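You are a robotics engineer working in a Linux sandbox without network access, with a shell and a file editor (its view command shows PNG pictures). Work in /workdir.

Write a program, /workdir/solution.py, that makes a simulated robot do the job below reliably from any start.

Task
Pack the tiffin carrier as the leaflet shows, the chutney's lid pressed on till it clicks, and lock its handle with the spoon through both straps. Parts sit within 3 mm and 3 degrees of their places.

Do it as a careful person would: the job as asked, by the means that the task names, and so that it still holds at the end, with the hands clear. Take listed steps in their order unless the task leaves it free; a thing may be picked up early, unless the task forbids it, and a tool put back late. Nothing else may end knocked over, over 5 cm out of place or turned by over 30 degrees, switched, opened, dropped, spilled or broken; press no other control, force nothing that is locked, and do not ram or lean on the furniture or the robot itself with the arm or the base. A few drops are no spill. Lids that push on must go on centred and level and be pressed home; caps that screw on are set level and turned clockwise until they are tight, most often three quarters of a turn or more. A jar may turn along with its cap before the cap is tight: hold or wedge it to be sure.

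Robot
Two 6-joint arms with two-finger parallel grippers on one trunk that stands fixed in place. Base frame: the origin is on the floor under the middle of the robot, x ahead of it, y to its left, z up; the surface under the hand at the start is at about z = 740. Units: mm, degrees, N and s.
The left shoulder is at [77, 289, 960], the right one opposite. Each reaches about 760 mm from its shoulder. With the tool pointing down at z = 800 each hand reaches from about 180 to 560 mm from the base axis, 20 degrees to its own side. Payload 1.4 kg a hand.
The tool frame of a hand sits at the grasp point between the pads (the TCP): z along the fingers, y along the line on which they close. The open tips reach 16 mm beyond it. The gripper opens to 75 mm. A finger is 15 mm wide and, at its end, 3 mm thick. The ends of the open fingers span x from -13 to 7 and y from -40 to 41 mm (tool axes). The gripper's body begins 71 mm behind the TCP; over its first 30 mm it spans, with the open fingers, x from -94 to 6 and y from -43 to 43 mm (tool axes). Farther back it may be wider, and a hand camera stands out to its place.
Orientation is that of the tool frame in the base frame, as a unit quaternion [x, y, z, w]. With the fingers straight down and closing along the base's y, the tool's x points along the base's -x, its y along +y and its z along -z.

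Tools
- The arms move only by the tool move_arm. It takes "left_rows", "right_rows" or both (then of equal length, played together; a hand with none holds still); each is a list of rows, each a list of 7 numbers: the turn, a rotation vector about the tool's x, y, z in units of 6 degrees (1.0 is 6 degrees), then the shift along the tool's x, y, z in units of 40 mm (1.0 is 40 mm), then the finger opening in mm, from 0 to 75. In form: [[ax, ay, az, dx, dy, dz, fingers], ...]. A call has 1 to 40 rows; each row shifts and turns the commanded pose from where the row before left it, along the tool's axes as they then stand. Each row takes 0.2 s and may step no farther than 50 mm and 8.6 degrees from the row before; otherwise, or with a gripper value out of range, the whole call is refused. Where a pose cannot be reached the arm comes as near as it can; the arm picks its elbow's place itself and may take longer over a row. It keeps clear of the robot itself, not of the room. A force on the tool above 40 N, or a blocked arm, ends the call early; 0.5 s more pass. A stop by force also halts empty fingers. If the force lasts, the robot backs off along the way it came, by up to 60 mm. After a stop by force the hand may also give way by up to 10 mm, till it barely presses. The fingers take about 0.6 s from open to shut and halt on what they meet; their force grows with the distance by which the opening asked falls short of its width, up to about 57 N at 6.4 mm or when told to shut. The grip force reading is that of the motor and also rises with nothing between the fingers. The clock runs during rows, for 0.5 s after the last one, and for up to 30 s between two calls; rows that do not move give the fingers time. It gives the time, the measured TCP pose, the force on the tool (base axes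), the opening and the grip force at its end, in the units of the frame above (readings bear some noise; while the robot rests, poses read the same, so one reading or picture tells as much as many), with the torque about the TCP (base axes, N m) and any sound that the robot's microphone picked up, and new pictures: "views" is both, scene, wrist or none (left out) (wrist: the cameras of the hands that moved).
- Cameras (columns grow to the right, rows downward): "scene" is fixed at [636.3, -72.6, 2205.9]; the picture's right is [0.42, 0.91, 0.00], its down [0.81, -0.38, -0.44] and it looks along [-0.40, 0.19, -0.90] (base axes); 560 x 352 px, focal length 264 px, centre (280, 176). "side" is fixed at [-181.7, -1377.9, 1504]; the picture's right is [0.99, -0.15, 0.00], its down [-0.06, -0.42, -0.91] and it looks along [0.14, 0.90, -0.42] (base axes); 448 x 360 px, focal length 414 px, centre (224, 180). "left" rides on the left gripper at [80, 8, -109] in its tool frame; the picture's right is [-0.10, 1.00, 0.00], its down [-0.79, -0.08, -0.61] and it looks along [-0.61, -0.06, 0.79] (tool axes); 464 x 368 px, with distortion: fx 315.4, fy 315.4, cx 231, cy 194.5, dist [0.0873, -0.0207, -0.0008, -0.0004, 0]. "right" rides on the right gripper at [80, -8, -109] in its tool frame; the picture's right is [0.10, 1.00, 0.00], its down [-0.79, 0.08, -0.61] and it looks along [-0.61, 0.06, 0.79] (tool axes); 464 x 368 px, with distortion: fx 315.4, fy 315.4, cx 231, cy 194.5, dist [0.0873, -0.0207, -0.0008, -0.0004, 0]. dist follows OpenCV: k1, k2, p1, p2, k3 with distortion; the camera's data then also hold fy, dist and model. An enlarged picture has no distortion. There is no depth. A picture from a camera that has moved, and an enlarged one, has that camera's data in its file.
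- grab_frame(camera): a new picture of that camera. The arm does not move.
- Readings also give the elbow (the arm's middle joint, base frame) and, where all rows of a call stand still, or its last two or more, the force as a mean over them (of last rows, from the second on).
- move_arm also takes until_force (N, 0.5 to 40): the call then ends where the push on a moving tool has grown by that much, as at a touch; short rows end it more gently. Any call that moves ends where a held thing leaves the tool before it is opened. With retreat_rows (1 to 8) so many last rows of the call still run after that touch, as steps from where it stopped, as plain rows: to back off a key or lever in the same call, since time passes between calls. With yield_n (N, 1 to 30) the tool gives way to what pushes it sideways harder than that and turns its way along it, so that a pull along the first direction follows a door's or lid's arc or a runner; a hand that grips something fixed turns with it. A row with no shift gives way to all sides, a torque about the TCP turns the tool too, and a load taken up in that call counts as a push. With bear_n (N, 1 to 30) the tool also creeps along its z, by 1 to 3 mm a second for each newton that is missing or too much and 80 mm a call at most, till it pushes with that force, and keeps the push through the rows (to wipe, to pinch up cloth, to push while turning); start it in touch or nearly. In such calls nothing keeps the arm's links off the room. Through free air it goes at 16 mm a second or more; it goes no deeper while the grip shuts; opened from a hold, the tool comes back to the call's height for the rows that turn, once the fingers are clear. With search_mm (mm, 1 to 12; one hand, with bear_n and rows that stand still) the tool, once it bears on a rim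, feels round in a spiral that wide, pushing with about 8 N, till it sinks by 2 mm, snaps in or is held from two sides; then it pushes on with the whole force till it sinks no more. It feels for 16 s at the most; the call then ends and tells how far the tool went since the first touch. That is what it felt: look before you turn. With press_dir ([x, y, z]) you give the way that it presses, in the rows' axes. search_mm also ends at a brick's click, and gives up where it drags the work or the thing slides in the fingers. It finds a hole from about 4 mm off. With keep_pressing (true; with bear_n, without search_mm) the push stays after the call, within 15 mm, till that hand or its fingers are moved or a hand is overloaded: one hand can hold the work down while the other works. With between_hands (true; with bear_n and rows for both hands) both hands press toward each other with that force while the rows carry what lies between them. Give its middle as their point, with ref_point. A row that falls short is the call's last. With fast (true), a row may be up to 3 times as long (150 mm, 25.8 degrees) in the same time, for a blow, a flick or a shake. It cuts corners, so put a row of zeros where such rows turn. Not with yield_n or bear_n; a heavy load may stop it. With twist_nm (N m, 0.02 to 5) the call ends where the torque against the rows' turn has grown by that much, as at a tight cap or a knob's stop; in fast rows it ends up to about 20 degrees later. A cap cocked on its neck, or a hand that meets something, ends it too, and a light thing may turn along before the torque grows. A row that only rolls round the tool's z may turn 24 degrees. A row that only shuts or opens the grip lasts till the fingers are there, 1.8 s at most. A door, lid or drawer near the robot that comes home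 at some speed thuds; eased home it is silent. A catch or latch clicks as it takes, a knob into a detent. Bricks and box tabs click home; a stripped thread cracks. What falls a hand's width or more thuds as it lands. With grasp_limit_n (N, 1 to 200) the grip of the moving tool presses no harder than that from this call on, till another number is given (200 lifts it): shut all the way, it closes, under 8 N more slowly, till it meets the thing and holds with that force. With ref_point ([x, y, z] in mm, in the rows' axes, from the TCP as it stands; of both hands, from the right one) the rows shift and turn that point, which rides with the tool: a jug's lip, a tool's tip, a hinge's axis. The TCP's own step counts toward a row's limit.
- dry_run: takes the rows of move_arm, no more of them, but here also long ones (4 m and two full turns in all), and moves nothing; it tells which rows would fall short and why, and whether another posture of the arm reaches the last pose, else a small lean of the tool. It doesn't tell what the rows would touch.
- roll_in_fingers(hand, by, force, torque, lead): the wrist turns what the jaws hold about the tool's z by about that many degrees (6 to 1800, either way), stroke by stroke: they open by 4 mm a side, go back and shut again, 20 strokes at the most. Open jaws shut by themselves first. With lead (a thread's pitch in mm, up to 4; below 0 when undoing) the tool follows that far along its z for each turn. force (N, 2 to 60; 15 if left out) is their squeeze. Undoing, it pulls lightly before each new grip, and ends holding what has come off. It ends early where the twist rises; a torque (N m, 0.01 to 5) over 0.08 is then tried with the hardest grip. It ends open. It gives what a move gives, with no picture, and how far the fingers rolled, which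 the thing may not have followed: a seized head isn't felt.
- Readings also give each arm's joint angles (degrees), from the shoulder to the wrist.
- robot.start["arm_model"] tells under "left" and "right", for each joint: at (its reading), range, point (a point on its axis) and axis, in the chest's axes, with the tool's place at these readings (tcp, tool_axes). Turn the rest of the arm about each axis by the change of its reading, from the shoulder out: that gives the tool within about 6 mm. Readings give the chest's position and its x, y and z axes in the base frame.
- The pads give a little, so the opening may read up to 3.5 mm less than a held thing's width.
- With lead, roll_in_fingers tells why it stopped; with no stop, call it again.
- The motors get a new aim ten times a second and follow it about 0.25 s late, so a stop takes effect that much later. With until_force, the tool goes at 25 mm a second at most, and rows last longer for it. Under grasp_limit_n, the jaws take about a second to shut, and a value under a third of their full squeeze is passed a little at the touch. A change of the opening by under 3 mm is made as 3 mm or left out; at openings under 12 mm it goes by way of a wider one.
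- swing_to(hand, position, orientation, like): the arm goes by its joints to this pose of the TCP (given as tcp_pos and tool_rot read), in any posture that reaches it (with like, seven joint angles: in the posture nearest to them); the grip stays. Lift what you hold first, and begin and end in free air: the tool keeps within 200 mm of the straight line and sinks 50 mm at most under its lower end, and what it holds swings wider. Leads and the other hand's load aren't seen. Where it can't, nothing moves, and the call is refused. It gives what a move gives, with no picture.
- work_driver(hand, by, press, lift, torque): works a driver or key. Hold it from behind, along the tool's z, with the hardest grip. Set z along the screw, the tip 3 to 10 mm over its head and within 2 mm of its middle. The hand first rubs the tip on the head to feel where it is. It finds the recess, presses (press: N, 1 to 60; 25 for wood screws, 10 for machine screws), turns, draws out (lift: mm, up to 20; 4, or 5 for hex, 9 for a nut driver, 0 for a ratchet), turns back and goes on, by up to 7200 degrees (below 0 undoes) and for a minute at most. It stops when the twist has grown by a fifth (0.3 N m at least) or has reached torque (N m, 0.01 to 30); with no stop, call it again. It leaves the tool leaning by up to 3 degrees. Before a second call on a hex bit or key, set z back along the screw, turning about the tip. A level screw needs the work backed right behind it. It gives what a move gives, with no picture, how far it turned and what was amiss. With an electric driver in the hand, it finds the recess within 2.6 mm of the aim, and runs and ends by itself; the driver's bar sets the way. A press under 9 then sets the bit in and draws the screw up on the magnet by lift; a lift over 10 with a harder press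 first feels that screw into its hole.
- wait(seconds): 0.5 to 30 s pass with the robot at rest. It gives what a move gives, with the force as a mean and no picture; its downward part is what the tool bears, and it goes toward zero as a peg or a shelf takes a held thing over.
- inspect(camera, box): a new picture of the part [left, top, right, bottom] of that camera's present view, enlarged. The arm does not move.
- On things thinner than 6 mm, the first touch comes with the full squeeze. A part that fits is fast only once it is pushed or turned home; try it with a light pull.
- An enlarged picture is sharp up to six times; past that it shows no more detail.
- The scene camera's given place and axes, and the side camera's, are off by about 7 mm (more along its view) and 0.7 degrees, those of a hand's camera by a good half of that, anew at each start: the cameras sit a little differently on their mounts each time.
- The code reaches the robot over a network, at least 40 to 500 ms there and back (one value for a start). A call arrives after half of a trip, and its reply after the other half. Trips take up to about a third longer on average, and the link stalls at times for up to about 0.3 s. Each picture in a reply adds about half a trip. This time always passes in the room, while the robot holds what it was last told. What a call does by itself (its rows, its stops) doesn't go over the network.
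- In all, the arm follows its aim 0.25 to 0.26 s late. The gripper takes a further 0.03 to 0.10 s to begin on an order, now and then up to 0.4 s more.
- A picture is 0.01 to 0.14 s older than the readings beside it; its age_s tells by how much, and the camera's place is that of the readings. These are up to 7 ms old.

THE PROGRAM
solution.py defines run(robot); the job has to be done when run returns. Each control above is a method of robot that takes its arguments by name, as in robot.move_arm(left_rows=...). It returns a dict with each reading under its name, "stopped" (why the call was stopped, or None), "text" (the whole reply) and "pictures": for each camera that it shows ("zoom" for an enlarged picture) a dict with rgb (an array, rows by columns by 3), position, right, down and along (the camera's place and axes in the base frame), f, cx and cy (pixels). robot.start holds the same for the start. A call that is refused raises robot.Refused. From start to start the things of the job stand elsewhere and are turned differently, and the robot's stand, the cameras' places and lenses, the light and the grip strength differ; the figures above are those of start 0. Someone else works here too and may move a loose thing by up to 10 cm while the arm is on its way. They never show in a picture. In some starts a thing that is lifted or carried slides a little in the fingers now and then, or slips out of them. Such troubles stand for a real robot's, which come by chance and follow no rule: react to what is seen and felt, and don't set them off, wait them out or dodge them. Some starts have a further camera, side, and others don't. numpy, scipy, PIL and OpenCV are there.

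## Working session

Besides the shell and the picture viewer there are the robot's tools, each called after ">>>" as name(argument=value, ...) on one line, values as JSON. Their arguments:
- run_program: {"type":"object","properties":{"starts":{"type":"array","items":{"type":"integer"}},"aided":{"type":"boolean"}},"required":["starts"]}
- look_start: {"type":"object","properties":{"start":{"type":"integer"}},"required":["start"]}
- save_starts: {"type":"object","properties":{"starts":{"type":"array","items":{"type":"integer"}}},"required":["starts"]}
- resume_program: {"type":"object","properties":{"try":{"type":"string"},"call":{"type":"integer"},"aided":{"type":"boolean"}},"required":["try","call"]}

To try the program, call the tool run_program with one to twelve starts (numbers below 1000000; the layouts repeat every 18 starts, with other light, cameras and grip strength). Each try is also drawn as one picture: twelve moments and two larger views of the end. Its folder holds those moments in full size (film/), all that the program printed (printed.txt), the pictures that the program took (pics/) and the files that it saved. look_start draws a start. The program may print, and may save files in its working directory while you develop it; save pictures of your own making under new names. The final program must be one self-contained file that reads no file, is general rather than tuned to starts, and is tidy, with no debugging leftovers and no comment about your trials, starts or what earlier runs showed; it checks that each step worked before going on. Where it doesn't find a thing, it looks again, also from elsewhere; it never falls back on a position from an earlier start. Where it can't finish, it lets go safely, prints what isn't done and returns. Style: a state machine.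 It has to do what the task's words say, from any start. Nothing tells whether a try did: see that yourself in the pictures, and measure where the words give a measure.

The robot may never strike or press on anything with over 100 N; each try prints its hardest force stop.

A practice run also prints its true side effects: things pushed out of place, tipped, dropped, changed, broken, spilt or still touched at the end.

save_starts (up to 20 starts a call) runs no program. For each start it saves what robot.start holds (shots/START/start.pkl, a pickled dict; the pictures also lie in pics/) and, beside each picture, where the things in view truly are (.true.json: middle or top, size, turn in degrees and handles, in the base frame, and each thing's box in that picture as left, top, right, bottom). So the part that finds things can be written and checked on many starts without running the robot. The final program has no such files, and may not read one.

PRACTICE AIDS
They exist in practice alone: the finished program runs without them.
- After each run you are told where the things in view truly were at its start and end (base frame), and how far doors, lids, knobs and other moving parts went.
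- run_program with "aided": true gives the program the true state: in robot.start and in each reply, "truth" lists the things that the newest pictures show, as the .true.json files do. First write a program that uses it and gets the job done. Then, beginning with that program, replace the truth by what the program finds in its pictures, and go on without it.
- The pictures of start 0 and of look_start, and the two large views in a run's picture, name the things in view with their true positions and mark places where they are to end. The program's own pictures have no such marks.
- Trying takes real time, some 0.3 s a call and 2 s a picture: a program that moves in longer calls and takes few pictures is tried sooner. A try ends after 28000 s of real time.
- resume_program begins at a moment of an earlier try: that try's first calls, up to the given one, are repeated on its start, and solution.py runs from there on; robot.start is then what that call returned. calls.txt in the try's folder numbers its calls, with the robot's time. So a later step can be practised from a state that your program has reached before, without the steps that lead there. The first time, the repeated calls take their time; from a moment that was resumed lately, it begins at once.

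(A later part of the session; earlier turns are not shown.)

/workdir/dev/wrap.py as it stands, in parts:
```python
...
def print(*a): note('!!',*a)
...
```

>>> run_program(starts=[172,173,174,175,176,177,178,180,181,153])

```text
start 172: the program ran to its end; ended at 1111 s after 463 calls; force stops 0; side effects: none; picture: runs/082_start172/film.png
truly, at the start (base frame, mm): carrier frame middle [432.0, 100.0, 824.0], turned -87.0 degrees; tiffin tin middle [270.0, 282.0, 763.0], turned 92.0 degrees; tiffin tin middle [287.0, 429.0, 763.0], turned 89.0 degrees; tiffin tin middle [494.0, 515.0, 763.0], turned 99.0 degrees; shallow tiffin lid middle [452.0, 290.0, 748.0], turned 103.0 degrees; fried paddu dumpling middle [292.0, -62.0, 757.0], turned -86.0 degrees; fried paddu dumpling middle [365.0, -18.0, 757.0], turned 37.0 degrees; fried paddu dumpling middle [565.0, -267.0, 753.0], turned -147.0 degrees; fried paddu dumpling middle [544.0, 57.0, 753.0], turned 11.0 degrees; small idli middle [546.0, 150.0, 750.0], turned -103.0 degrees; small idli middle [373.0, -110.0, 754.0], turned -28.0 degrees; small idli middle [294.0, -222.0, 754.0], turned 28.0 degrees; boondi laddu middle [451.0, -144.0, 759.0], turned 173.0 degrees; boondi laddu middle [687.0, -188.0, 755.0], turned -174.0 degrees; chutney cup middle [254.0, 136.0, 754.0], turned 90.0 degrees; carrier handle middle [580.0, 343.0, 763.0], turned -72.0 degrees
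truly, at the end (base frame, mm): carrier frame middle [432.0, 100.0, 824.0], turned -86.0 degrees; tiffin tin middle [270.0, 282.0, 763.0], turned 92.0 degrees; tiffin tin middle [431.0, 99.0, 767.0], turned -87.0 degrees; tiffin tin middle [494.0, 515.0, 763.0], turned 99.0 degrees; shallow tiffin lid middle [452.0, 290.0, 748.0], turned 103.0 degrees; fried paddu dumpling middle [292.0, -62.0, 757.0], turned -86.0 degrees; fried paddu dumpling middle [365.0, -18.0, 757.0], turned 37.0 degrees; fried paddu dumpling middle [565.0, -267.0, 753.0], turned -147.0 degrees; fried paddu dumpling middle [544.0, 57.0, 753.0], turned 11.0 degrees; small idli middle [418.0, 72.0, 758.0], turned -156.0 degrees; small idli middle [415.0, 125.0, 758.0], turned 60.0 degrees; small idli middle [463.0, 102.0, 758.0], turned 146.0 degrees; boondi laddu middle [451.0, -144.0, 759.0], turned 173.0 degrees; boondi laddu middle [672.0, -173.0, 756.0], turned -166.0 degrees; chutney cup middle [254.0, 136.0, 754.0], turned 90.0 degrees; carrier handle middle [580.0, 343.0, 763.0], turned -72.0 degrees

start 173: the program ran to its end; ended at 1378 s after 644 calls; force stops 0; side effects: none; picture: runs/082_start173/film.png
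truly, at the start (base frame, mm): carrier frame middle [500.0, 10.0, 824.0], turned -108.0 degrees; tiffin tin middle [339.0, 142.0, 763.0], turned 89.0 degrees; tiffin tin middle [355.0, 292.0, 763.0], turned 80.0 degrees; tiffin tin middle [512.0, 355.0, 763.0], turned 83.0 degrees; shallow tiffin lid middle [550.0, 193.0, 748.0], turned 108.0 degrees; fried paddu dumpling middle [323.0, -156.0, 757.0], turned -84.0 degrees; fried paddu dumpling middle [323.0, -236.0, 757.0], turned -47.0 degrees; fried paddu dumpling middle [324.0, -316.0, 757.0], turned -10.0 degrees; fried paddu dumpling middle [504.0, -356.0, 757.0], turned -35.0 degrees; small idli middle [472.0, -132.0, 754.0], turned -61.0 degrees; small idli middle [417.0, -336.0, 754.0], turned -125.0 degrees; small idli middle [634.0, -354.0, 750.0], turned 63.0 degrees; boondi laddu middle [483.0, -235.0, 759.0], turned 175.0 degrees; boondi laddu middle [365.0, -67.0, 756.0], turned -62.0 degrees; chutney cup middle [294.0, 25.0, 754.0], turned 84.0 degrees; carrier handle middle [727.0, 256.0, 763.0], turned 6.0 degrees
truly, at the end (base frame, mm): carrier frame middle [499.0, 8.0, 824.0], turned -106.0 degrees; tiffin tin middle [339.0, 142.0, 763.0], turned 89.0 degrees; tiffin tin middle [498.0, 8.0, 767.0], turned -59.0 degrees; tiffin tin middle [512.0, 355.0, 763.0], turned 83.0 degrees; shallow tiffin lid middle [550.0, 193.0, 748.0], turned 108.0 degrees; fried paddu dumpling middle [471.0, -9.0, 761.0], turned -113.0 degrees; fried paddu dumpling middle [514.0, -15.0, 761.0], turned -146.0 degrees; fried paddu dumpling middle [482.0, 36.0, 761.0], turned -91.0 degrees; fried paddu dumpling middle [504.0, -356.0, 757.0], turned -35.0 degrees; small idli middle [472.0, -132.0, 754.0], turned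 -61.0 degrees; small idli middle [417.0, -336.0, 754.0], turned -125.0 degrees; small idli middle [633.0, -350.0, 750.0], turned 63.0 degrees; boondi laddu middle [483.0, -235.0, 759.0], turned 175.0 degrees; boondi laddu middle [365.0, -67.0, 756.0], turned -62.0 degrees; chutney cup middle [294.0, 25.0, 754.0], turned 84.0 degrees; carrier handle middle [727.0, 256.0, 763.0], turned 6.0 degrees

start 174: the program ran to its end; ended at 1260 s after 593 calls; force stops 0; side effects: none; picture: runs/082_start174/film.png
truly, at the start (base frame, mm): carrier frame middle [490.0, 10.0, 824.0], turned -77.0 degrees; tiffin tin middle [360.0, 174.0, 763.0], turned 84.0 degrees; tiffin tin middle [340.0, 334.0, 763.0], turned 94.0 degrees; tiffin tin middle [540.0, 418.0, 763.0], turned -31.0 degrees; shallow tiffin lid middle [556.0, 171.0, 748.0], turned -81.0 degrees; fried paddu dumpling middle [352.0, -145.0, 757.0], turned -96.0 degrees; fried paddu dumpling middle [508.0, -128.0, 757.0], turned -81.0 degrees; fried paddu dumpling middle [366.0, -222.0, 757.0], turned -103.0 degrees; fried paddu dumpling middle [430.0, -161.0, 757.0], turned 15.0 degrees; small idli middle [514.0, -396.0, 753.0], turned 135.0 degrees; small idli middle [431.0, -288.0, 754.0], turned -6.0 degrees; small idli middle [501.0, -233.0, 754.0], turned -83.0 degrees; boondi laddu middle [667.0, -255.0, 755.0], turned 119.0 degrees; boondi laddu middle [723.0, -325.0, 755.0], turned 136.0 degrees; chutney cup middle [355.0, 50.0, 754.0], turned 86.0 degrees; carrier handle middle [666.0, 33.0, 763.0], turned 86.0 degrees
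truly, at the end (base frame, mm): carrier frame middle [490.0, 10.0, 824.0], turned -77.0 degrees; tiffin tin middle [490.0, 9.0, 767.0], turned 17.0 degrees; tiffin tin middle [340.0, 334.0, 763.0], turned 94.0 degrees; tiffin tin middle [540.0, 418.0, 763.0], turned -31.0 degrees; shallow tiffin lid middle [556.0, 171.0, 748.0], turned -81.0 degrees; fried paddu dumpling middle [352.0, -145.0, 757.0], turned -96.0 degrees; fried paddu dumpling middle [508.0, -128.0, 757.0], turned -81.0 degrees; fried paddu dumpling middle [366.0, -222.0, 757.0], turned -103.0 degrees; fried paddu dumpling middle [430.0, -161.0, 757.0], turned 15.0 degrees; small idli middle [521.0, 16.0, 758.0], turned 159.0 degrees; small idli middle [471.0, 31.0, 758.0], turned -11.0 degrees; small idli middle [482.0, -19.0, 758.0], turned -94.0 degrees; boondi laddu middle [667.0, -255.0, 755.0], turned 119.0 degrees; boondi laddu middle [715.0, -313.0, 756.0], turned 136.0 degrees; chutney cup middle [355.0, 50.0, 754.0], turned 86.0 degrees; carrier handle middle [666.0, 33.0, 763.0], turned 86.0 degrees

start 175: the program ran to its end; ended at 1434 s after 643 calls; force stops 0; side effects: none; picture: runs/082_start175/film.png
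truly, at the start (base frame, mm): carrier frame middle [446.0, 111.0, 824.0], turned -111.0 degrees; tiffin tin middle [271.0, 255.0, 763.0], turned 91.0 degrees; tiffin tin middle [276.0, 402.0, 763.0], turned 95.0 degrees; tiffin tin middle [444.0, 423.0, 763.0], turned 97.0 degrees; shallow tiffin lid middle [437.0, 273.0, 748.0], turned 87.0 degrees; fried paddu dumpling middle [296.0, -102.0, 757.0], turned 91.0 degrees; fried paddu dumpling middle [297.0, -179.0, 757.0], turned -119.0 degrees; fried paddu dumpling middle [314.0, -256.0, 757.0], turned -91.0 degrees; fried paddu dumpling middle [380.0, -23.0, 757.0], turned -146.0 degrees; small idli middle [575.0, -272.0, 750.0], turned 57.0 degrees; small idli middle [390.0, -251.0, 754.0], turned 56.0 degrees; small idli middle [584.0, 183.0, 750.0], turned 91.0 degrees; boondi laddu middle [451.0, -149.0, 759.0], turned 174.0 degrees; boondi laddu middle [476.0, -297.0, 755.0], turned -179.0 degrees; chutney cup middle [297.0, 154.0, 754.0], turned 80.0 degrees; carrier handle middle [638.0, 393.0, 763.0], turned 60.0 degrees
truly, at the end (base frame, mm): carrier frame middle [447.0, 112.0, 824.0], turned -110.0 degrees; tiffin tin middle [271.0, 255.0, 763.0], turned 91.0 degrees; tiffin tin middle [276.0, 402.0, 763.0], turned 95.0 degrees; tiffin tin middle [447.0, 112.0, 767.0], turned 35.0 degrees; shallow tiffin lid middle [437.0, 273.0, 748.0], turned 87.0 degrees; fried paddu dumpling middle [296.0, -102.0, 757.0], turned 91.0 degrees; fried paddu dumpling middle [297.0, -179.0, 757.0], turned -119.0 degrees; fried paddu dumpling middle [314.0, -256.0, 757.0], turned -91.0 degrees; fried paddu dumpling middle [380.0, -23.0, 757.0], turned -146.0 degrees; small idli middle [475.0, 101.0, 758.0],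 turned -103.0 degrees; small idli middle [443.0, 141.0, 758.0], turned -71.0 degrees; small idli middle [425.0, 91.0, 758.0], turned 51.0 degrees; boondi laddu middle [451.0, -149.0, 759.0], turned 174.0 degrees; boondi laddu middle [476.0, -297.0, 755.0], turned -179.0 degrees; carrier handle middle [638.0, 393.0, 763.0], turned 60.0 degrees; long locking spoon middle [575.0, -105.0, 756.0], turned -74.0 degrees

start 176: the program ran to its end; ended at 1196 s after 541 calls; force stops 0; side effects: none; picture: runs/082_start176/film.png
truly, at the start (base frame, mm): carrier frame middle [413.0, 13.0, 824.0], turned -29.0 degrees; tiffin tin middle [297.0, 207.0, 763.0], turned 103.0 degrees; tiffin tin middle [352.0, 429.0, 763.0], turned -118.0 degrees; tiffin tin middle [637.0, 370.0, 763.0], turned 122.0 degrees; shallow tiffin lid middle [465.0, 207.0, 748.0], turned -15.0 degrees; fried paddu dumpling middle [296.0, -114.0, 757.0], turned -87.0 degrees; fried paddu dumpling middle [383.0, -311.0, 757.0], turned -175.0 degrees; fried paddu dumpling middle [307.0, -298.0, 757.0], turned -82.0 degrees; fried paddu dumpling middle [376.0, -118.0, 757.0], turned 24.0 degrees; small idli middle [372.0, -198.0, 754.0], turned 61.0 degrees; small idli middle [566.0, -302.0, 750.0], turned 27.0 degrees; small idli middle [456.0, -121.0, 754.0], turned 135.0 degrees; boondi laddu middle [452.0, -201.0, 759.0], turned 172.0 degrees; boondi laddu middle [442.0, -328.0, 759.0], turned 75.0 degrees; chutney cup middle [261.0, 71.0, 754.0], turned 86.0 degrees; carrier handle middle [607.0, 95.0, 763.0], turned 93.0 degrees
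truly, at the end (base frame, mm): carrier frame middle [418.0, 12.0, 824.0], turned -32.0 degrees; tiffin tin middle [419.0, 13.0, 767.0], turned 64.0 degrees; tiffin tin middle [352.0, 429.0, 763.0], turned -118.0 degrees; tiffin tin middle [637.0, 370.0, 763.0], turned 122.0 degrees; shallow tiffin lid middle [465.0, 207.0, 748.0], turned -15.0 degrees; fried paddu dumpling middle [296.0, -114.0, 757.0], turned -87.0 degrees; fried paddu dumpling middle [383.0, -311.0, 757.0], turned -175.0 degrees; fried paddu dumpling middle [307.0, -298.0, 757.0], turned -82.0 degrees; fried paddu dumpling middle [376.0, -118.0, 757.0], turned 24.0 degrees; small idli middle [449.0, 12.0, 758.0], turned 131.0 degrees; small idli middle [404.0, -13.0, 758.0], turned -26.0 degrees; small idli middle [404.0, 38.0, 758.0], turned 60.0 degrees; boondi laddu middle [452.0, -201.0, 759.0], turned 172.0 degrees; boondi laddu middle [442.0, -328.0, 759.0], turned 75.0 degrees; chutney cup middle [261.0, 71.0, 754.0], turned 86.0 degrees; carrier handle middle [607.0, 95.0, 763.0], turned 93.0 degrees

start 177: the program ran to its end; ended at 1103 s after 439 calls; force stops 0; side effects: none; picture: runs/082_start177/film.png
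truly, at the start (base frame, mm): carrier frame middle [387.0, 149.0, 824.0], turned -102.0 degrees; tiffin tin middle [255.0, 318.0, 763.0], turned 99.0 degrees; tiffin tin middle [269.0, 484.0, 763.0], turned 93.0 degrees; tiffin tin middle [442.0, 589.0, 763.0], turned -21.0 degrees; shallow tiffin lid middle [424.0, 347.0, 748.0], turned 96.0 degrees; fried paddu dumpling middle [276.0, 35.0, 757.0], turned 2.0 degrees; fried paddu dumpling middle [269.0, -145.0, 757.0], turned 87.0 degrees; fried paddu dumpling middle [292.0, -250.0, 753.0], turned 139.0 degrees; fried paddu dumpling middle [338.0, 25.0, 757.0], turned 116.0 degrees; small idli middle [259.0, -37.0, 754.0], turned 50.0 degrees; small idli middle [402.0, -195.0, 754.0], turned 22.0 degrees; small idli middle [409.0, 22.0, 754.0], turned 165.0 degrees; boondi laddu middle [418.0, -94.0, 759.0], turned 173.0 degrees; boondi laddu middle [532.0, -215.0, 755.0], turned -155.0 degrees; chutney cup middle [251.0, 195.0, 754.0], turned -133.0 degrees; carrier handle middle [532.0, 321.0, 763.0], turned -96.0 degrees
truly, at the end (base frame, mm): carrier frame middle [386.0, 149.0, 824.0], turned -102.0 degrees; tiffin tin middle [255.0, 318.0, 763.0], turned 99.0 degrees; tiffin tin middle [386.0, 148.0, 767.0], turned -74.0 degrees; tiffin tin middle [442.0, 589.0, 763.0], turned -21.0 degrees; shallow tiffin lid middle [424.0, 347.0, 748.0], turned 96.0 degrees; fried paddu dumpling middle [276.0, 35.0, 757.0], turned 2.0 degrees; fried paddu dumpling middle [269.0, -145.0, 757.0], turned 87.0 degrees; fried paddu dumpling middle [292.0, -250.0, 753.0], turned 139.0 degrees; fried paddu dumpling middle [338.0, 25.0, 757.0], turned 116.0 degrees; small idli middle [367.0, 127.0, 758.0], turned 73.0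 degrees; small idli middle [415.0, 143.0, 758.0], turned 70.0 degrees; small idli middle [377.0, 177.0, 758.0], turned -97.0 degrees; boondi laddu middle [418.0, -94.0, 759.0], turned 173.0 degrees; boondi laddu middle [532.0, -215.0, 755.0], turned -154.0 degrees; chutney cup middle [251.0, 195.0, 754.0], turned -133.0 degrees; carrier handle middle [532.0, 321.0, 763.0], turned -96.0 degrees

start 178: the program ran to its end; ended at 942 s after 440 calls; force stops 0; side effects: none; picture: runs/082_start178/film.png
truly, at the start (base frame, mm): carrier frame middle [487.0, 13.0, 824.0], turned -85.0 degrees; tiffin tin middle [320.0, 161.0, 763.0], turned 91.0 degrees; tiffin tin middle [373.0, 374.0, 763.0], turned 73.0 degrees; tiffin tin middle [566.0, 330.0, 763.0], turned -5.0 degrees; shallow tiffin lid middle [503.0, 175.0, 748.0], turned 87.0 degrees; fried paddu dumpling middle [458.0, -91.0, 754.0], turned -92.0 degrees; fried paddu dumpling middle [424.0, -237.0, 757.0], turned -115.0 degrees; fried paddu dumpling middle [513.0, -376.0, 755.0], turned 99.0 degrees; fried paddu dumpling middle [319.0, -315.0, 757.0], turned 31.0 degrees; small idli middle [334.0, -154.0, 754.0], turned 67.0 degrees; small idli middle [390.0, -370.0, 753.0], turned 48.0 degrees; small idli middle [528.0, -142.0, 754.0], turned -5.0 degrees; boondi laddu middle [483.0, -235.0, 759.0], turned 173.0 degrees; boondi laddu middle [683.0, -202.0, 755.0], turned -77.0 degrees; chutney cup middle [324.0, 50.0, 754.0], turned 12.0 degrees; carrier handle middle [637.0, 94.0, 763.0], turned -113.0 degrees
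truly, at the end (base frame, mm): carrier frame middle [487.0, 12.0, 824.0], turned -85.0 degrees; tiffin tin middle [320.0, 161.0, 763.0], turned 91.0 degrees; tiffin tin middle [488.0, 12.0, 767.0], turned -51.0 degrees; tiffin tin middle [566.0, 330.0, 763.0], turned -5.0 degrees; shallow tiffin lid middle [503.0, 175.0, 748.0], turned 87.0 degrees; fried paddu dumpling middle [458.0, -91.0, 754.0], turned -92.0 degrees; fried paddu dumpling middle [424.0, -237.0, 757.0], turned -115.0 degrees; fried paddu dumpling middle [513.0, -376.0, 755.0], turned 99.0 degrees; fried paddu dumpling middle [319.0, -315.0, 757.0], turned 31.0 degrees; small idli middle [334.0, -154.0, 754.0], turned 67.0 degrees; small idli middle [390.0, -370.0, 753.0], turned 48.0 degrees; small idli middle [528.0, -142.0, 754.0], turned -5.0 degrees; boondi laddu middle [462.0, 34.0, 763.0], turned -86.0 degrees; boondi laddu middle [466.0, -14.0, 764.0], turned 37.0 degrees; chutney cup middle [324.0, 50.0, 754.0], turned 12.0 degrees; carrier handle middle [637.0, 94.0, 763.0], turned -113.0 degrees

start 180: the program ran to its end; ended at 1543 s after 646 calls; force stops 0; side effects: none; picture: runs/082_start180/film.png
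truly, at the start (base frame, mm): carrier frame middle [400.0, 45.0, 824.0], turned -77.0 degrees; tiffin tin middle [242.0, 222.0, 763.0], turned 76.0 degrees; tiffin tin middle [258.0, 403.0, 763.0], turned 104.0 degrees; tiffin tin middle [424.0, 420.0, 763.0], turned 96.0 degrees; shallow tiffin lid middle [396.0, 254.0, 748.0], turned 90.0 degrees; fried paddu dumpling middle [223.0, -103.0, 757.0], turned -90.0 degrees; fried paddu dumpling middle [301.0, -208.0, 757.0], turned -8.0 degrees; fried paddu dumpling middle [393.0, -349.0, 753.0], turned -135.0 degrees; fried paddu dumpling middle [549.0, -273.0, 753.0], turned 15.0 degrees; small idli middle [297.0, -79.0, 754.0], turned 14.0 degrees; small idli middle [204.0, -273.0, 754.0], turned 3.0 degrees; small idli middle [391.0, -93.0, 754.0], turned -115.0 degrees; boondi laddu middle [376.0, -196.0, 759.0], turned 169.0 degrees; boondi laddu middle [503.0, -190.0, 755.0], turned 53.0 degrees; chutney cup middle [225.0, 79.0, 754.0], turned 61.0 degrees; carrier handle middle [558.0, 206.0, 763.0], turned 84.0 degrees
truly, at the end (base frame, mm): carrier frame middle [399.0, 45.0, 824.0], turned -77.0 degrees; tiffin tin middle [242.0, 222.0, 763.0], turned 76.0 degrees; tiffin tin middle [258.0, 403.0, 763.0], turned 104.0 degrees; tiffin tin middle [400.0, 44.0, 767.0], turned 45.0 degrees; shallow tiffin lid middle [396.0, 254.0, 748.0], turned 90.0 degrees; fried paddu dumpling middle [210.0, -180.0, 757.0], turned -88.0 degrees; fried paddu dumpling middle [373.0, 61.0, 761.0], turned -29.0 degrees; fried paddu dumpling middle [324.0, 67.0, 754.0], turned 176.0 degrees; fried paddu dumpling middle [384.0, 19.0, 761.0], turned -69.0 degrees; small idli middle [297.0, -79.0, 754.0], turned 14.0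 degrees; small idli middle [204.0, -273.0, 754.0], turned 3.0 degrees; small idli middle [391.0, -94.0, 754.0], turned -115.0 degrees; boondi laddu middle [376.0, -196.0, 759.0], turned 169.0 degrees; boondi laddu middle [503.0, -190.0, 755.0], turned 53.0 degrees; chutney cup middle [225.0, 79.0, 754.0], turned 61.0 degrees; carrier handle middle [558.0, 206.0, 763.0], turned 84.0 degrees

start 181: the program ran to its end; ended at 1063 s after 524 calls; force stops 0; side effects: none; picture: runs/082_start181/film.png
truly, at the start (base frame, mm): carrier frame middle [403.0, 57.0, 824.0], turned -94.0 degrees; tiffin tin middle [276.0, 221.0, 763.0], turned 93.0 degrees; tiffin tin middle [285.0, 391.0, 763.0], turned 83.0 degrees; tiffin tin middle [464.0, 420.0, 763.0], turned -94.0 degrees; shallow tiffin lid middle [511.0, 246.0, 748.0], turned 90.0 degrees; fried paddu dumpling middle [330.0, -106.0, 757.0], turned -128.0 degrees; fried paddu dumpling middle [401.0, -85.0, 757.0], turned -98.0 degrees; fried paddu dumpling middle [279.0, -180.0, 757.0], turned 64.0 degrees; fried paddu dumpling middle [436.0, -346.0, 753.0], turned 21.0 degrees; small idli middle [623.0, -321.0, 750.0], turned 172.0 degrees; small idli middle [359.0, -193.0, 754.0], turned 93.0 degrees; small idli middle [566.0, 130.0, 750.0], turned -108.0 degrees; boondi laddu middle [429.0, -176.0, 759.0], turned 173.0 degrees; boondi laddu middle [304.0, -257.0, 759.0], turned -161.0 degrees; chutney cup middle [236.0, 73.0, 754.0], turned 94.0 degrees; carrier handle middle [644.0, 377.0, 763.0], turned -108.0 degrees
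truly, at the end (base frame, mm): carrier frame middle [402.0, 56.0, 824.0], turned -93.0 degrees; tiffin tin middle [276.0, 221.0, 763.0], turned 93.0 degrees; tiffin tin middle [401.0, 55.0, 767.0], turned -102.0 degrees; tiffin tin middle [464.0, 420.0, 763.0], turned -94.0 degrees; shallow tiffin lid middle [511.0, 246.0, 748.0], turned 90.0 degrees; fried paddu dumpling middle [330.0, -106.0, 757.0], turned -128.0 degrees; fried paddu dumpling middle [401.0, -85.0, 757.0], turned -98.0 degrees; fried paddu dumpling middle [279.0, -180.0, 757.0], turned 64.0 degrees; fried paddu dumpling middle [436.0, -346.0, 753.0], turned 21.0 degrees; small idli middle [431.0, 53.0, 758.0], turned -166.0 degrees; small idli middle [388.0, 82.0, 758.0], turned 152.0 degrees; small idli middle [386.0, 30.0, 758.0], turned -169.0 degrees; boondi laddu middle [429.0, -176.0, 759.0], turned 173.0 degrees; boondi laddu middle [304.0, -257.0, 759.0], turned -161.0 degrees; carrier handle middle [644.0, 377.0, 763.0], turned -108.0 degrees; long locking spoon middle [564.0, -164.0, 756.0], turned -97.0 degrees

start 153: the program ran to its end; ended at 1452 s after 636 calls; force stops 0; side effects: none; picture: runs/082_start153/film.png
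truly, at the start (base frame, mm): carrier frame middle [498.0, -6.0, 824.0], turned 88.0 degrees; tiffin tin middle [286.0, 159.0, 763.0], turned 90.0 degrees; tiffin tin middle [271.0, 311.0, 763.0], turned 88.0 degrees; tiffin tin middle [443.0, 345.0, 763.0], turned 65.0 degrees; shallow tiffin lid middle [454.0, 155.0, 748.0], turned 83.0 degrees; fried paddu dumpling middle [475.0, -271.0, 757.0], turned 145.0 degrees; fried paddu dumpling middle [360.0, -336.0, 757.0], turned -145.0 degrees; fried paddu dumpling middle [282.0, -378.0, 755.0], turned 160.0 degrees; fried paddu dumpling middle [337.0, -115.0, 757.0], turned -172.0 degrees; small idli middle [351.0, -239.0, 754.0], turned 60.0 degrees; small idli middle [653.0, -350.0, 750.0], turned 77.0 degrees; small idli middle [365.0, -24.0, 750.0], turned 62.0 degrees; boondi laddu middle [632.0, -282.0, 755.0], turned 87.0 degrees; boondi laddu middle [427.0, -366.0, 759.0], turned 78.0 degrees; chutney cup middle [274.0, 55.0, 754.0], turned -175.0 degrees; carrier handle middle [563.0, 220.0, 763.0], turned -90.0 degrees
truly, at the end (base frame, mm): carrier frame middle [498.0, -6.0, 824.0], turned 88.0 degrees; tiffin tin middle [498.0, -5.0, 767.0], turned 32.0 degrees; tiffin tin middle [271.0, 311.0, 763.0], turned 88.0 degrees; tiffin tin middle [443.0, 345.0, 763.0], turned 65.0 degrees; shallow tiffin lid middle [454.0, 155.0, 748.0], turned 83.0 degrees; fried paddu dumpling middle [522.0, 18.0, 761.0], turned -151.0 degrees; fried paddu dumpling middle [476.0, 19.0, 761.0], turned -107.0 degrees; fried paddu dumpling middle [520.0, -29.0, 761.0], turned 116.0 degrees; fried paddu dumpling middle [474.0, -27.0, 761.0], turned 141.0 degrees; small idli middle [351.0, -239.0, 754.0], turned 60.0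 degrees; small idli middle [652.0, -349.0, 750.0], turned 77.0 degrees; small idli middle [365.0, -24.0, 750.0], turned 62.0 degrees; boondi laddu middle [632.0, -282.0, 755.0], turned 87.0 degrees; boondi laddu middle [427.0, -366.0, 759.0], turned 78.0 degrees; chutney cup middle [274.0, 55.0, 754.0], turned -175.0 degrees; carrier handle middle [563.0, 220.0, 763.0], turned -90.0 degrees
```

```bash
cd /workdir; grep -A5 '## exc' runs/082_start176/trace.txt | cut -c1-140 | head -7; cat > dev/t82.py <<'E'
import glob,re,sys,numpy as np
for d in sorted(glob.glob('/workdir/runs/%s*/trace.txt'%sys.argv[1])):
    out=''
    for l in open(d):
        m=re.match(r'\d+ == (MOVE|NUDGE|PUSH) (\d+) (.*?) (\w) (\S+) (\S+) m(\S+)( RELAY)?',l)
        if m: out+=' | %s%s'%(m.group(3)[0],m.group(2))+'r'*bool(m.group(8)) if m.group(1)=='MOVE' else ' N%s(%d)'%(m.group(2),float(m.group(7))) if m.group(1)=='NUDGE' else ' D'+m.group(2)
        m=re.match(r'\d+ (== PLACED|!! OFF) \[(.*?)\]',l)
        if m: v=np.array(m.group(2).split(),float);out+=' %.1f'%np.hypot(*v[:2])
        elif 'Setback' in l: out+=' !%s:%s'%(l.split()[0],' '.join(l.split('Setback:')[1].split()[1:5]))
    print(d[23:26],out)
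E
python3 dev/t82.py 082
```

```text
101 ## exc Traceback (most recent call last):
 File "<string>", line 24, in <module>
ValueError: max() iterable argument is empty

101 ## PUSH idli r 100,0,0 [561.8 -303.2 750.3] [-8.9 23.3]
101 -- push
153  | t0 1.2 | p2 4.9 D2 4.2 N2(-8) 0.5 | p1 4.4 D1 1.2 | p4r | p4 2.5 N4(-9) 0.2 | p3 2.6 D3 2.6 D3 0.9
172  | t0 1.5 | i1 3.1 D1 2.5 D1 0.9 | i2 4.3 D2 1.4 | i3 3.5 N3(-8) 1.8
173  | t0 1.0 | p2 3.8 N2(-5) 1.6 | p1 !303:paddu is not where 1.3 | p1 3.8 D1 5.2 D1 2.6 N1(-12) 3.8 D1 2.4 D2 3.4 N2(-13) 0.4 | p4r | p4 5.2
174  | t0 1.8 | i1 !239:right arm was stopped: | i1 5.1 D1 1.6 | i2 3.9 D2 0.7 D1 1.3 | i3 3.0 D3 1.1
175  | t0 0.7 | i2 3.0 N2(-9) 1.8 | i1r | i1 3.7 D1 3.3 D1 3.4 D2 2.0 N1(-21) 2.2 N2(-17) 1.2 | i3r | i3 5.0 N3(-7)
176  | t0 !154:tin is not where | t0 0.7 | i2r | i2 2.3 D2 2.0 | i3 6.1 N3(-2) 0.3 | i1 !445:left arm was stopped: 0.3 | i1 3.6 D1 0.7
177  | t0 1.1 | i2 3.1 N2(-9) 0.7 | i1 4.3 N1(-8) 0.6 | i3 4.6 N3(-6) 1.2
178  | t0 1.3 | l1 3.6 N1(-6) 1.7 | l2r | l2 5.0 N1(-8) 0.7 N2(-7) 0.8
180  | t0 !187:tin is held up 1.2 | p1 5.4 N1(-4) 0.6 | p2 !318:paddu is not where 0.3 | p2r | p2 !403:left arm was stopped: 0.2 | p2 !439:left arm was stopped: 0.3 | p2r | p2 3.3 D2 2.5 D2
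181  | t0 !186:tin is held up 0.7 | i2 3.3 N2(-10) 0.1 | i1r | i1 5.2 D1 1.9 | i3 1.1 D1 0.4
```

```bash
cd /workdir; ls; wc -l src/*.py; cat dev/x_all.py; cat dev/b.sh; cat dev/build.py
```

```text
__pycache__
dev
pics
runs
shots
solution.py
src
start0
   119 src/a_geometry.py
   131 src/b_shapes.py
    85 src/bb_parts.py
   314 src/c_arm.py
    89 src/d_view.py
   109 src/e_fit.py
   137 src/f_calibrate.py
   185 src/g_find.py
   290 src/h_room.py
   299 src/i_plan.py
   124 src/j_hands.py
   598 src/k_packer.py
  2480 total
import traceback
rng=np.random.default_rng(int(abs(sum(robot.start['left_tcp_pos']+robot.start['right_force']))*1000));room=p.room
def drive(state,number,until):
    while state and len(CALLS)<420:
        p.number=number
        if state==p.choose:
            if p.missing: state=p.search
            elif until(): return
            else: room.park();state=p.plan
        if state==p.push: m=p.move;note('## PUSH',m.thing.shape.name,m.arm.side[0],hpr(m.to_thing[-1]),m.thing.middle,(m.to_place[-1]-m.to_thing[-1])[:2,3])
        if state in(p.fetch,p.give_up): note('## stop',state.__name__);return
        n=state.__name__;note('--',n);dump_state((p,n),'state%04d_%s.pkl'%(len(CALLS),n),robot);state=p.step(state)
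        if n=='search' and not p.missing: note('## found',room.things[-1].middle,'tilt %.0f'%tilt_of(room.things[-1].pose))
try:
    h,=p.loose(HANDLE);g=GRIPS[HANDLE];room.park();opts=[]
    for arm in p.arms:
        for s in(1,-1):
            A=grid((0,180),range(-20,46,10));A=np.c_[A,np.where(A[:,0]>0,-s,s)*20]
            tools=h.pose@pose(hand_rotation(*A.T),g.point)@shift(4,0,-9)
            ch=[shift(z=4)@h.pose@pose(turn(EX,-s*a),[0,17*s,0])@shift(0,-17*s)@inverse(h.pose) for a in(0,25,50,72)]
            ok=np.min([p.planner.merits(arm,c@tools,26,20*EZ,h) for c in ch],0)-30*(gap_to([t for t in room.things if t is not h],transform(ch[-1],h.skin),20).min()<10)
            me,way=p.planner.way_to(arm,tools,-ok,40,LIFT,h)
            if way: opts.append((me,arm,way,ch))
    me,arm,way,ch=max(opts,key=lambda o:o[0]);note('## knock',me)
    seize(room,Move(arm,h,g,40,inverse(h.pose)@way[-1],way,way,0));T=arm.pose
    for c in ch: arm.glide(c@T)
    arm.held=None;arm.fingers(36);arm.glide(shift(z=8)@arm.pose@shift(z=-45));arm.glide(shift(z=50)@arm.pose);arm.way_back=[];arm.fingers(75)
    p.missing.append((HANDLE,h.middle));drive(p.choose,15,lambda:tilt_of(p.loose(HANDLE)[0].pose)<30 or p.placings[15]>=2)
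except Exception: note('## exc',traceback.format_exc()[-300:]);p.recover()
try:
    p.missing.clear()
    t=max((t for t in room.things if t.shape.soft),key=lambda t:min(length((t.middle-a.chain.points[0])[:2]) for a in p.arms))
    n=p.number=[s.shape for s in LEAFLET].index(t.shape);room.park();p.move=p.planner.dragging(t,p.target())
    drive(p.push,n,lambda:True)
except Exception: note('## exc',traceback.format_exc()[-300:]);p.recover()
p.placings.clear();p.setbacks.clear();p.missing.clear()
kind=rng.choice(3,p=[.45,.4,.15]);steps=LEAFLET[:1]+[LEAFLET[1:5],LEAFLET[6:9],LEAFLET[11:13]][kind];cfg['upto']=len(steps);LEAFLET[:len(steps)+1]=steps+[LEAFLET[5]]
_lower,_target=Packer.lower,Packer.target
def lower(self):
    a=rng.uniform(0,7);r=rng.uniform(2.5,5)*(self.direct and self.move.thing.shape.soft and not self.placings[self.number])
    Packer.target=lambda s:shift(r*np.cos(a),r*np.sin(a))@_target(s)
    try: return _lower(self)
    finally: Packer.target=_target
Packer.lower=lower
state=p.choose
#!/bin/bash
cd /workdir; [ -n "$1" ] && echo "$1" > dev/cfg.json; python3 dev/build.py dev/util.py dev/e9.py dev/wrap.py && python3 -m py_compile solution.py
import sys,glob
s=''.join(open(f).read() for f in sorted(glob.glob('/workdir/src/*.py')))
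open('/workdir/dev/lib.py','w').write(s)
if sys.argv[1:]!=['-']:
    open('/workdir/solution.py','w').write(s.rstrip('\n')+'\n'+''.join('\n\n'+open(f).read() for f in sys.argv[1:]))
```

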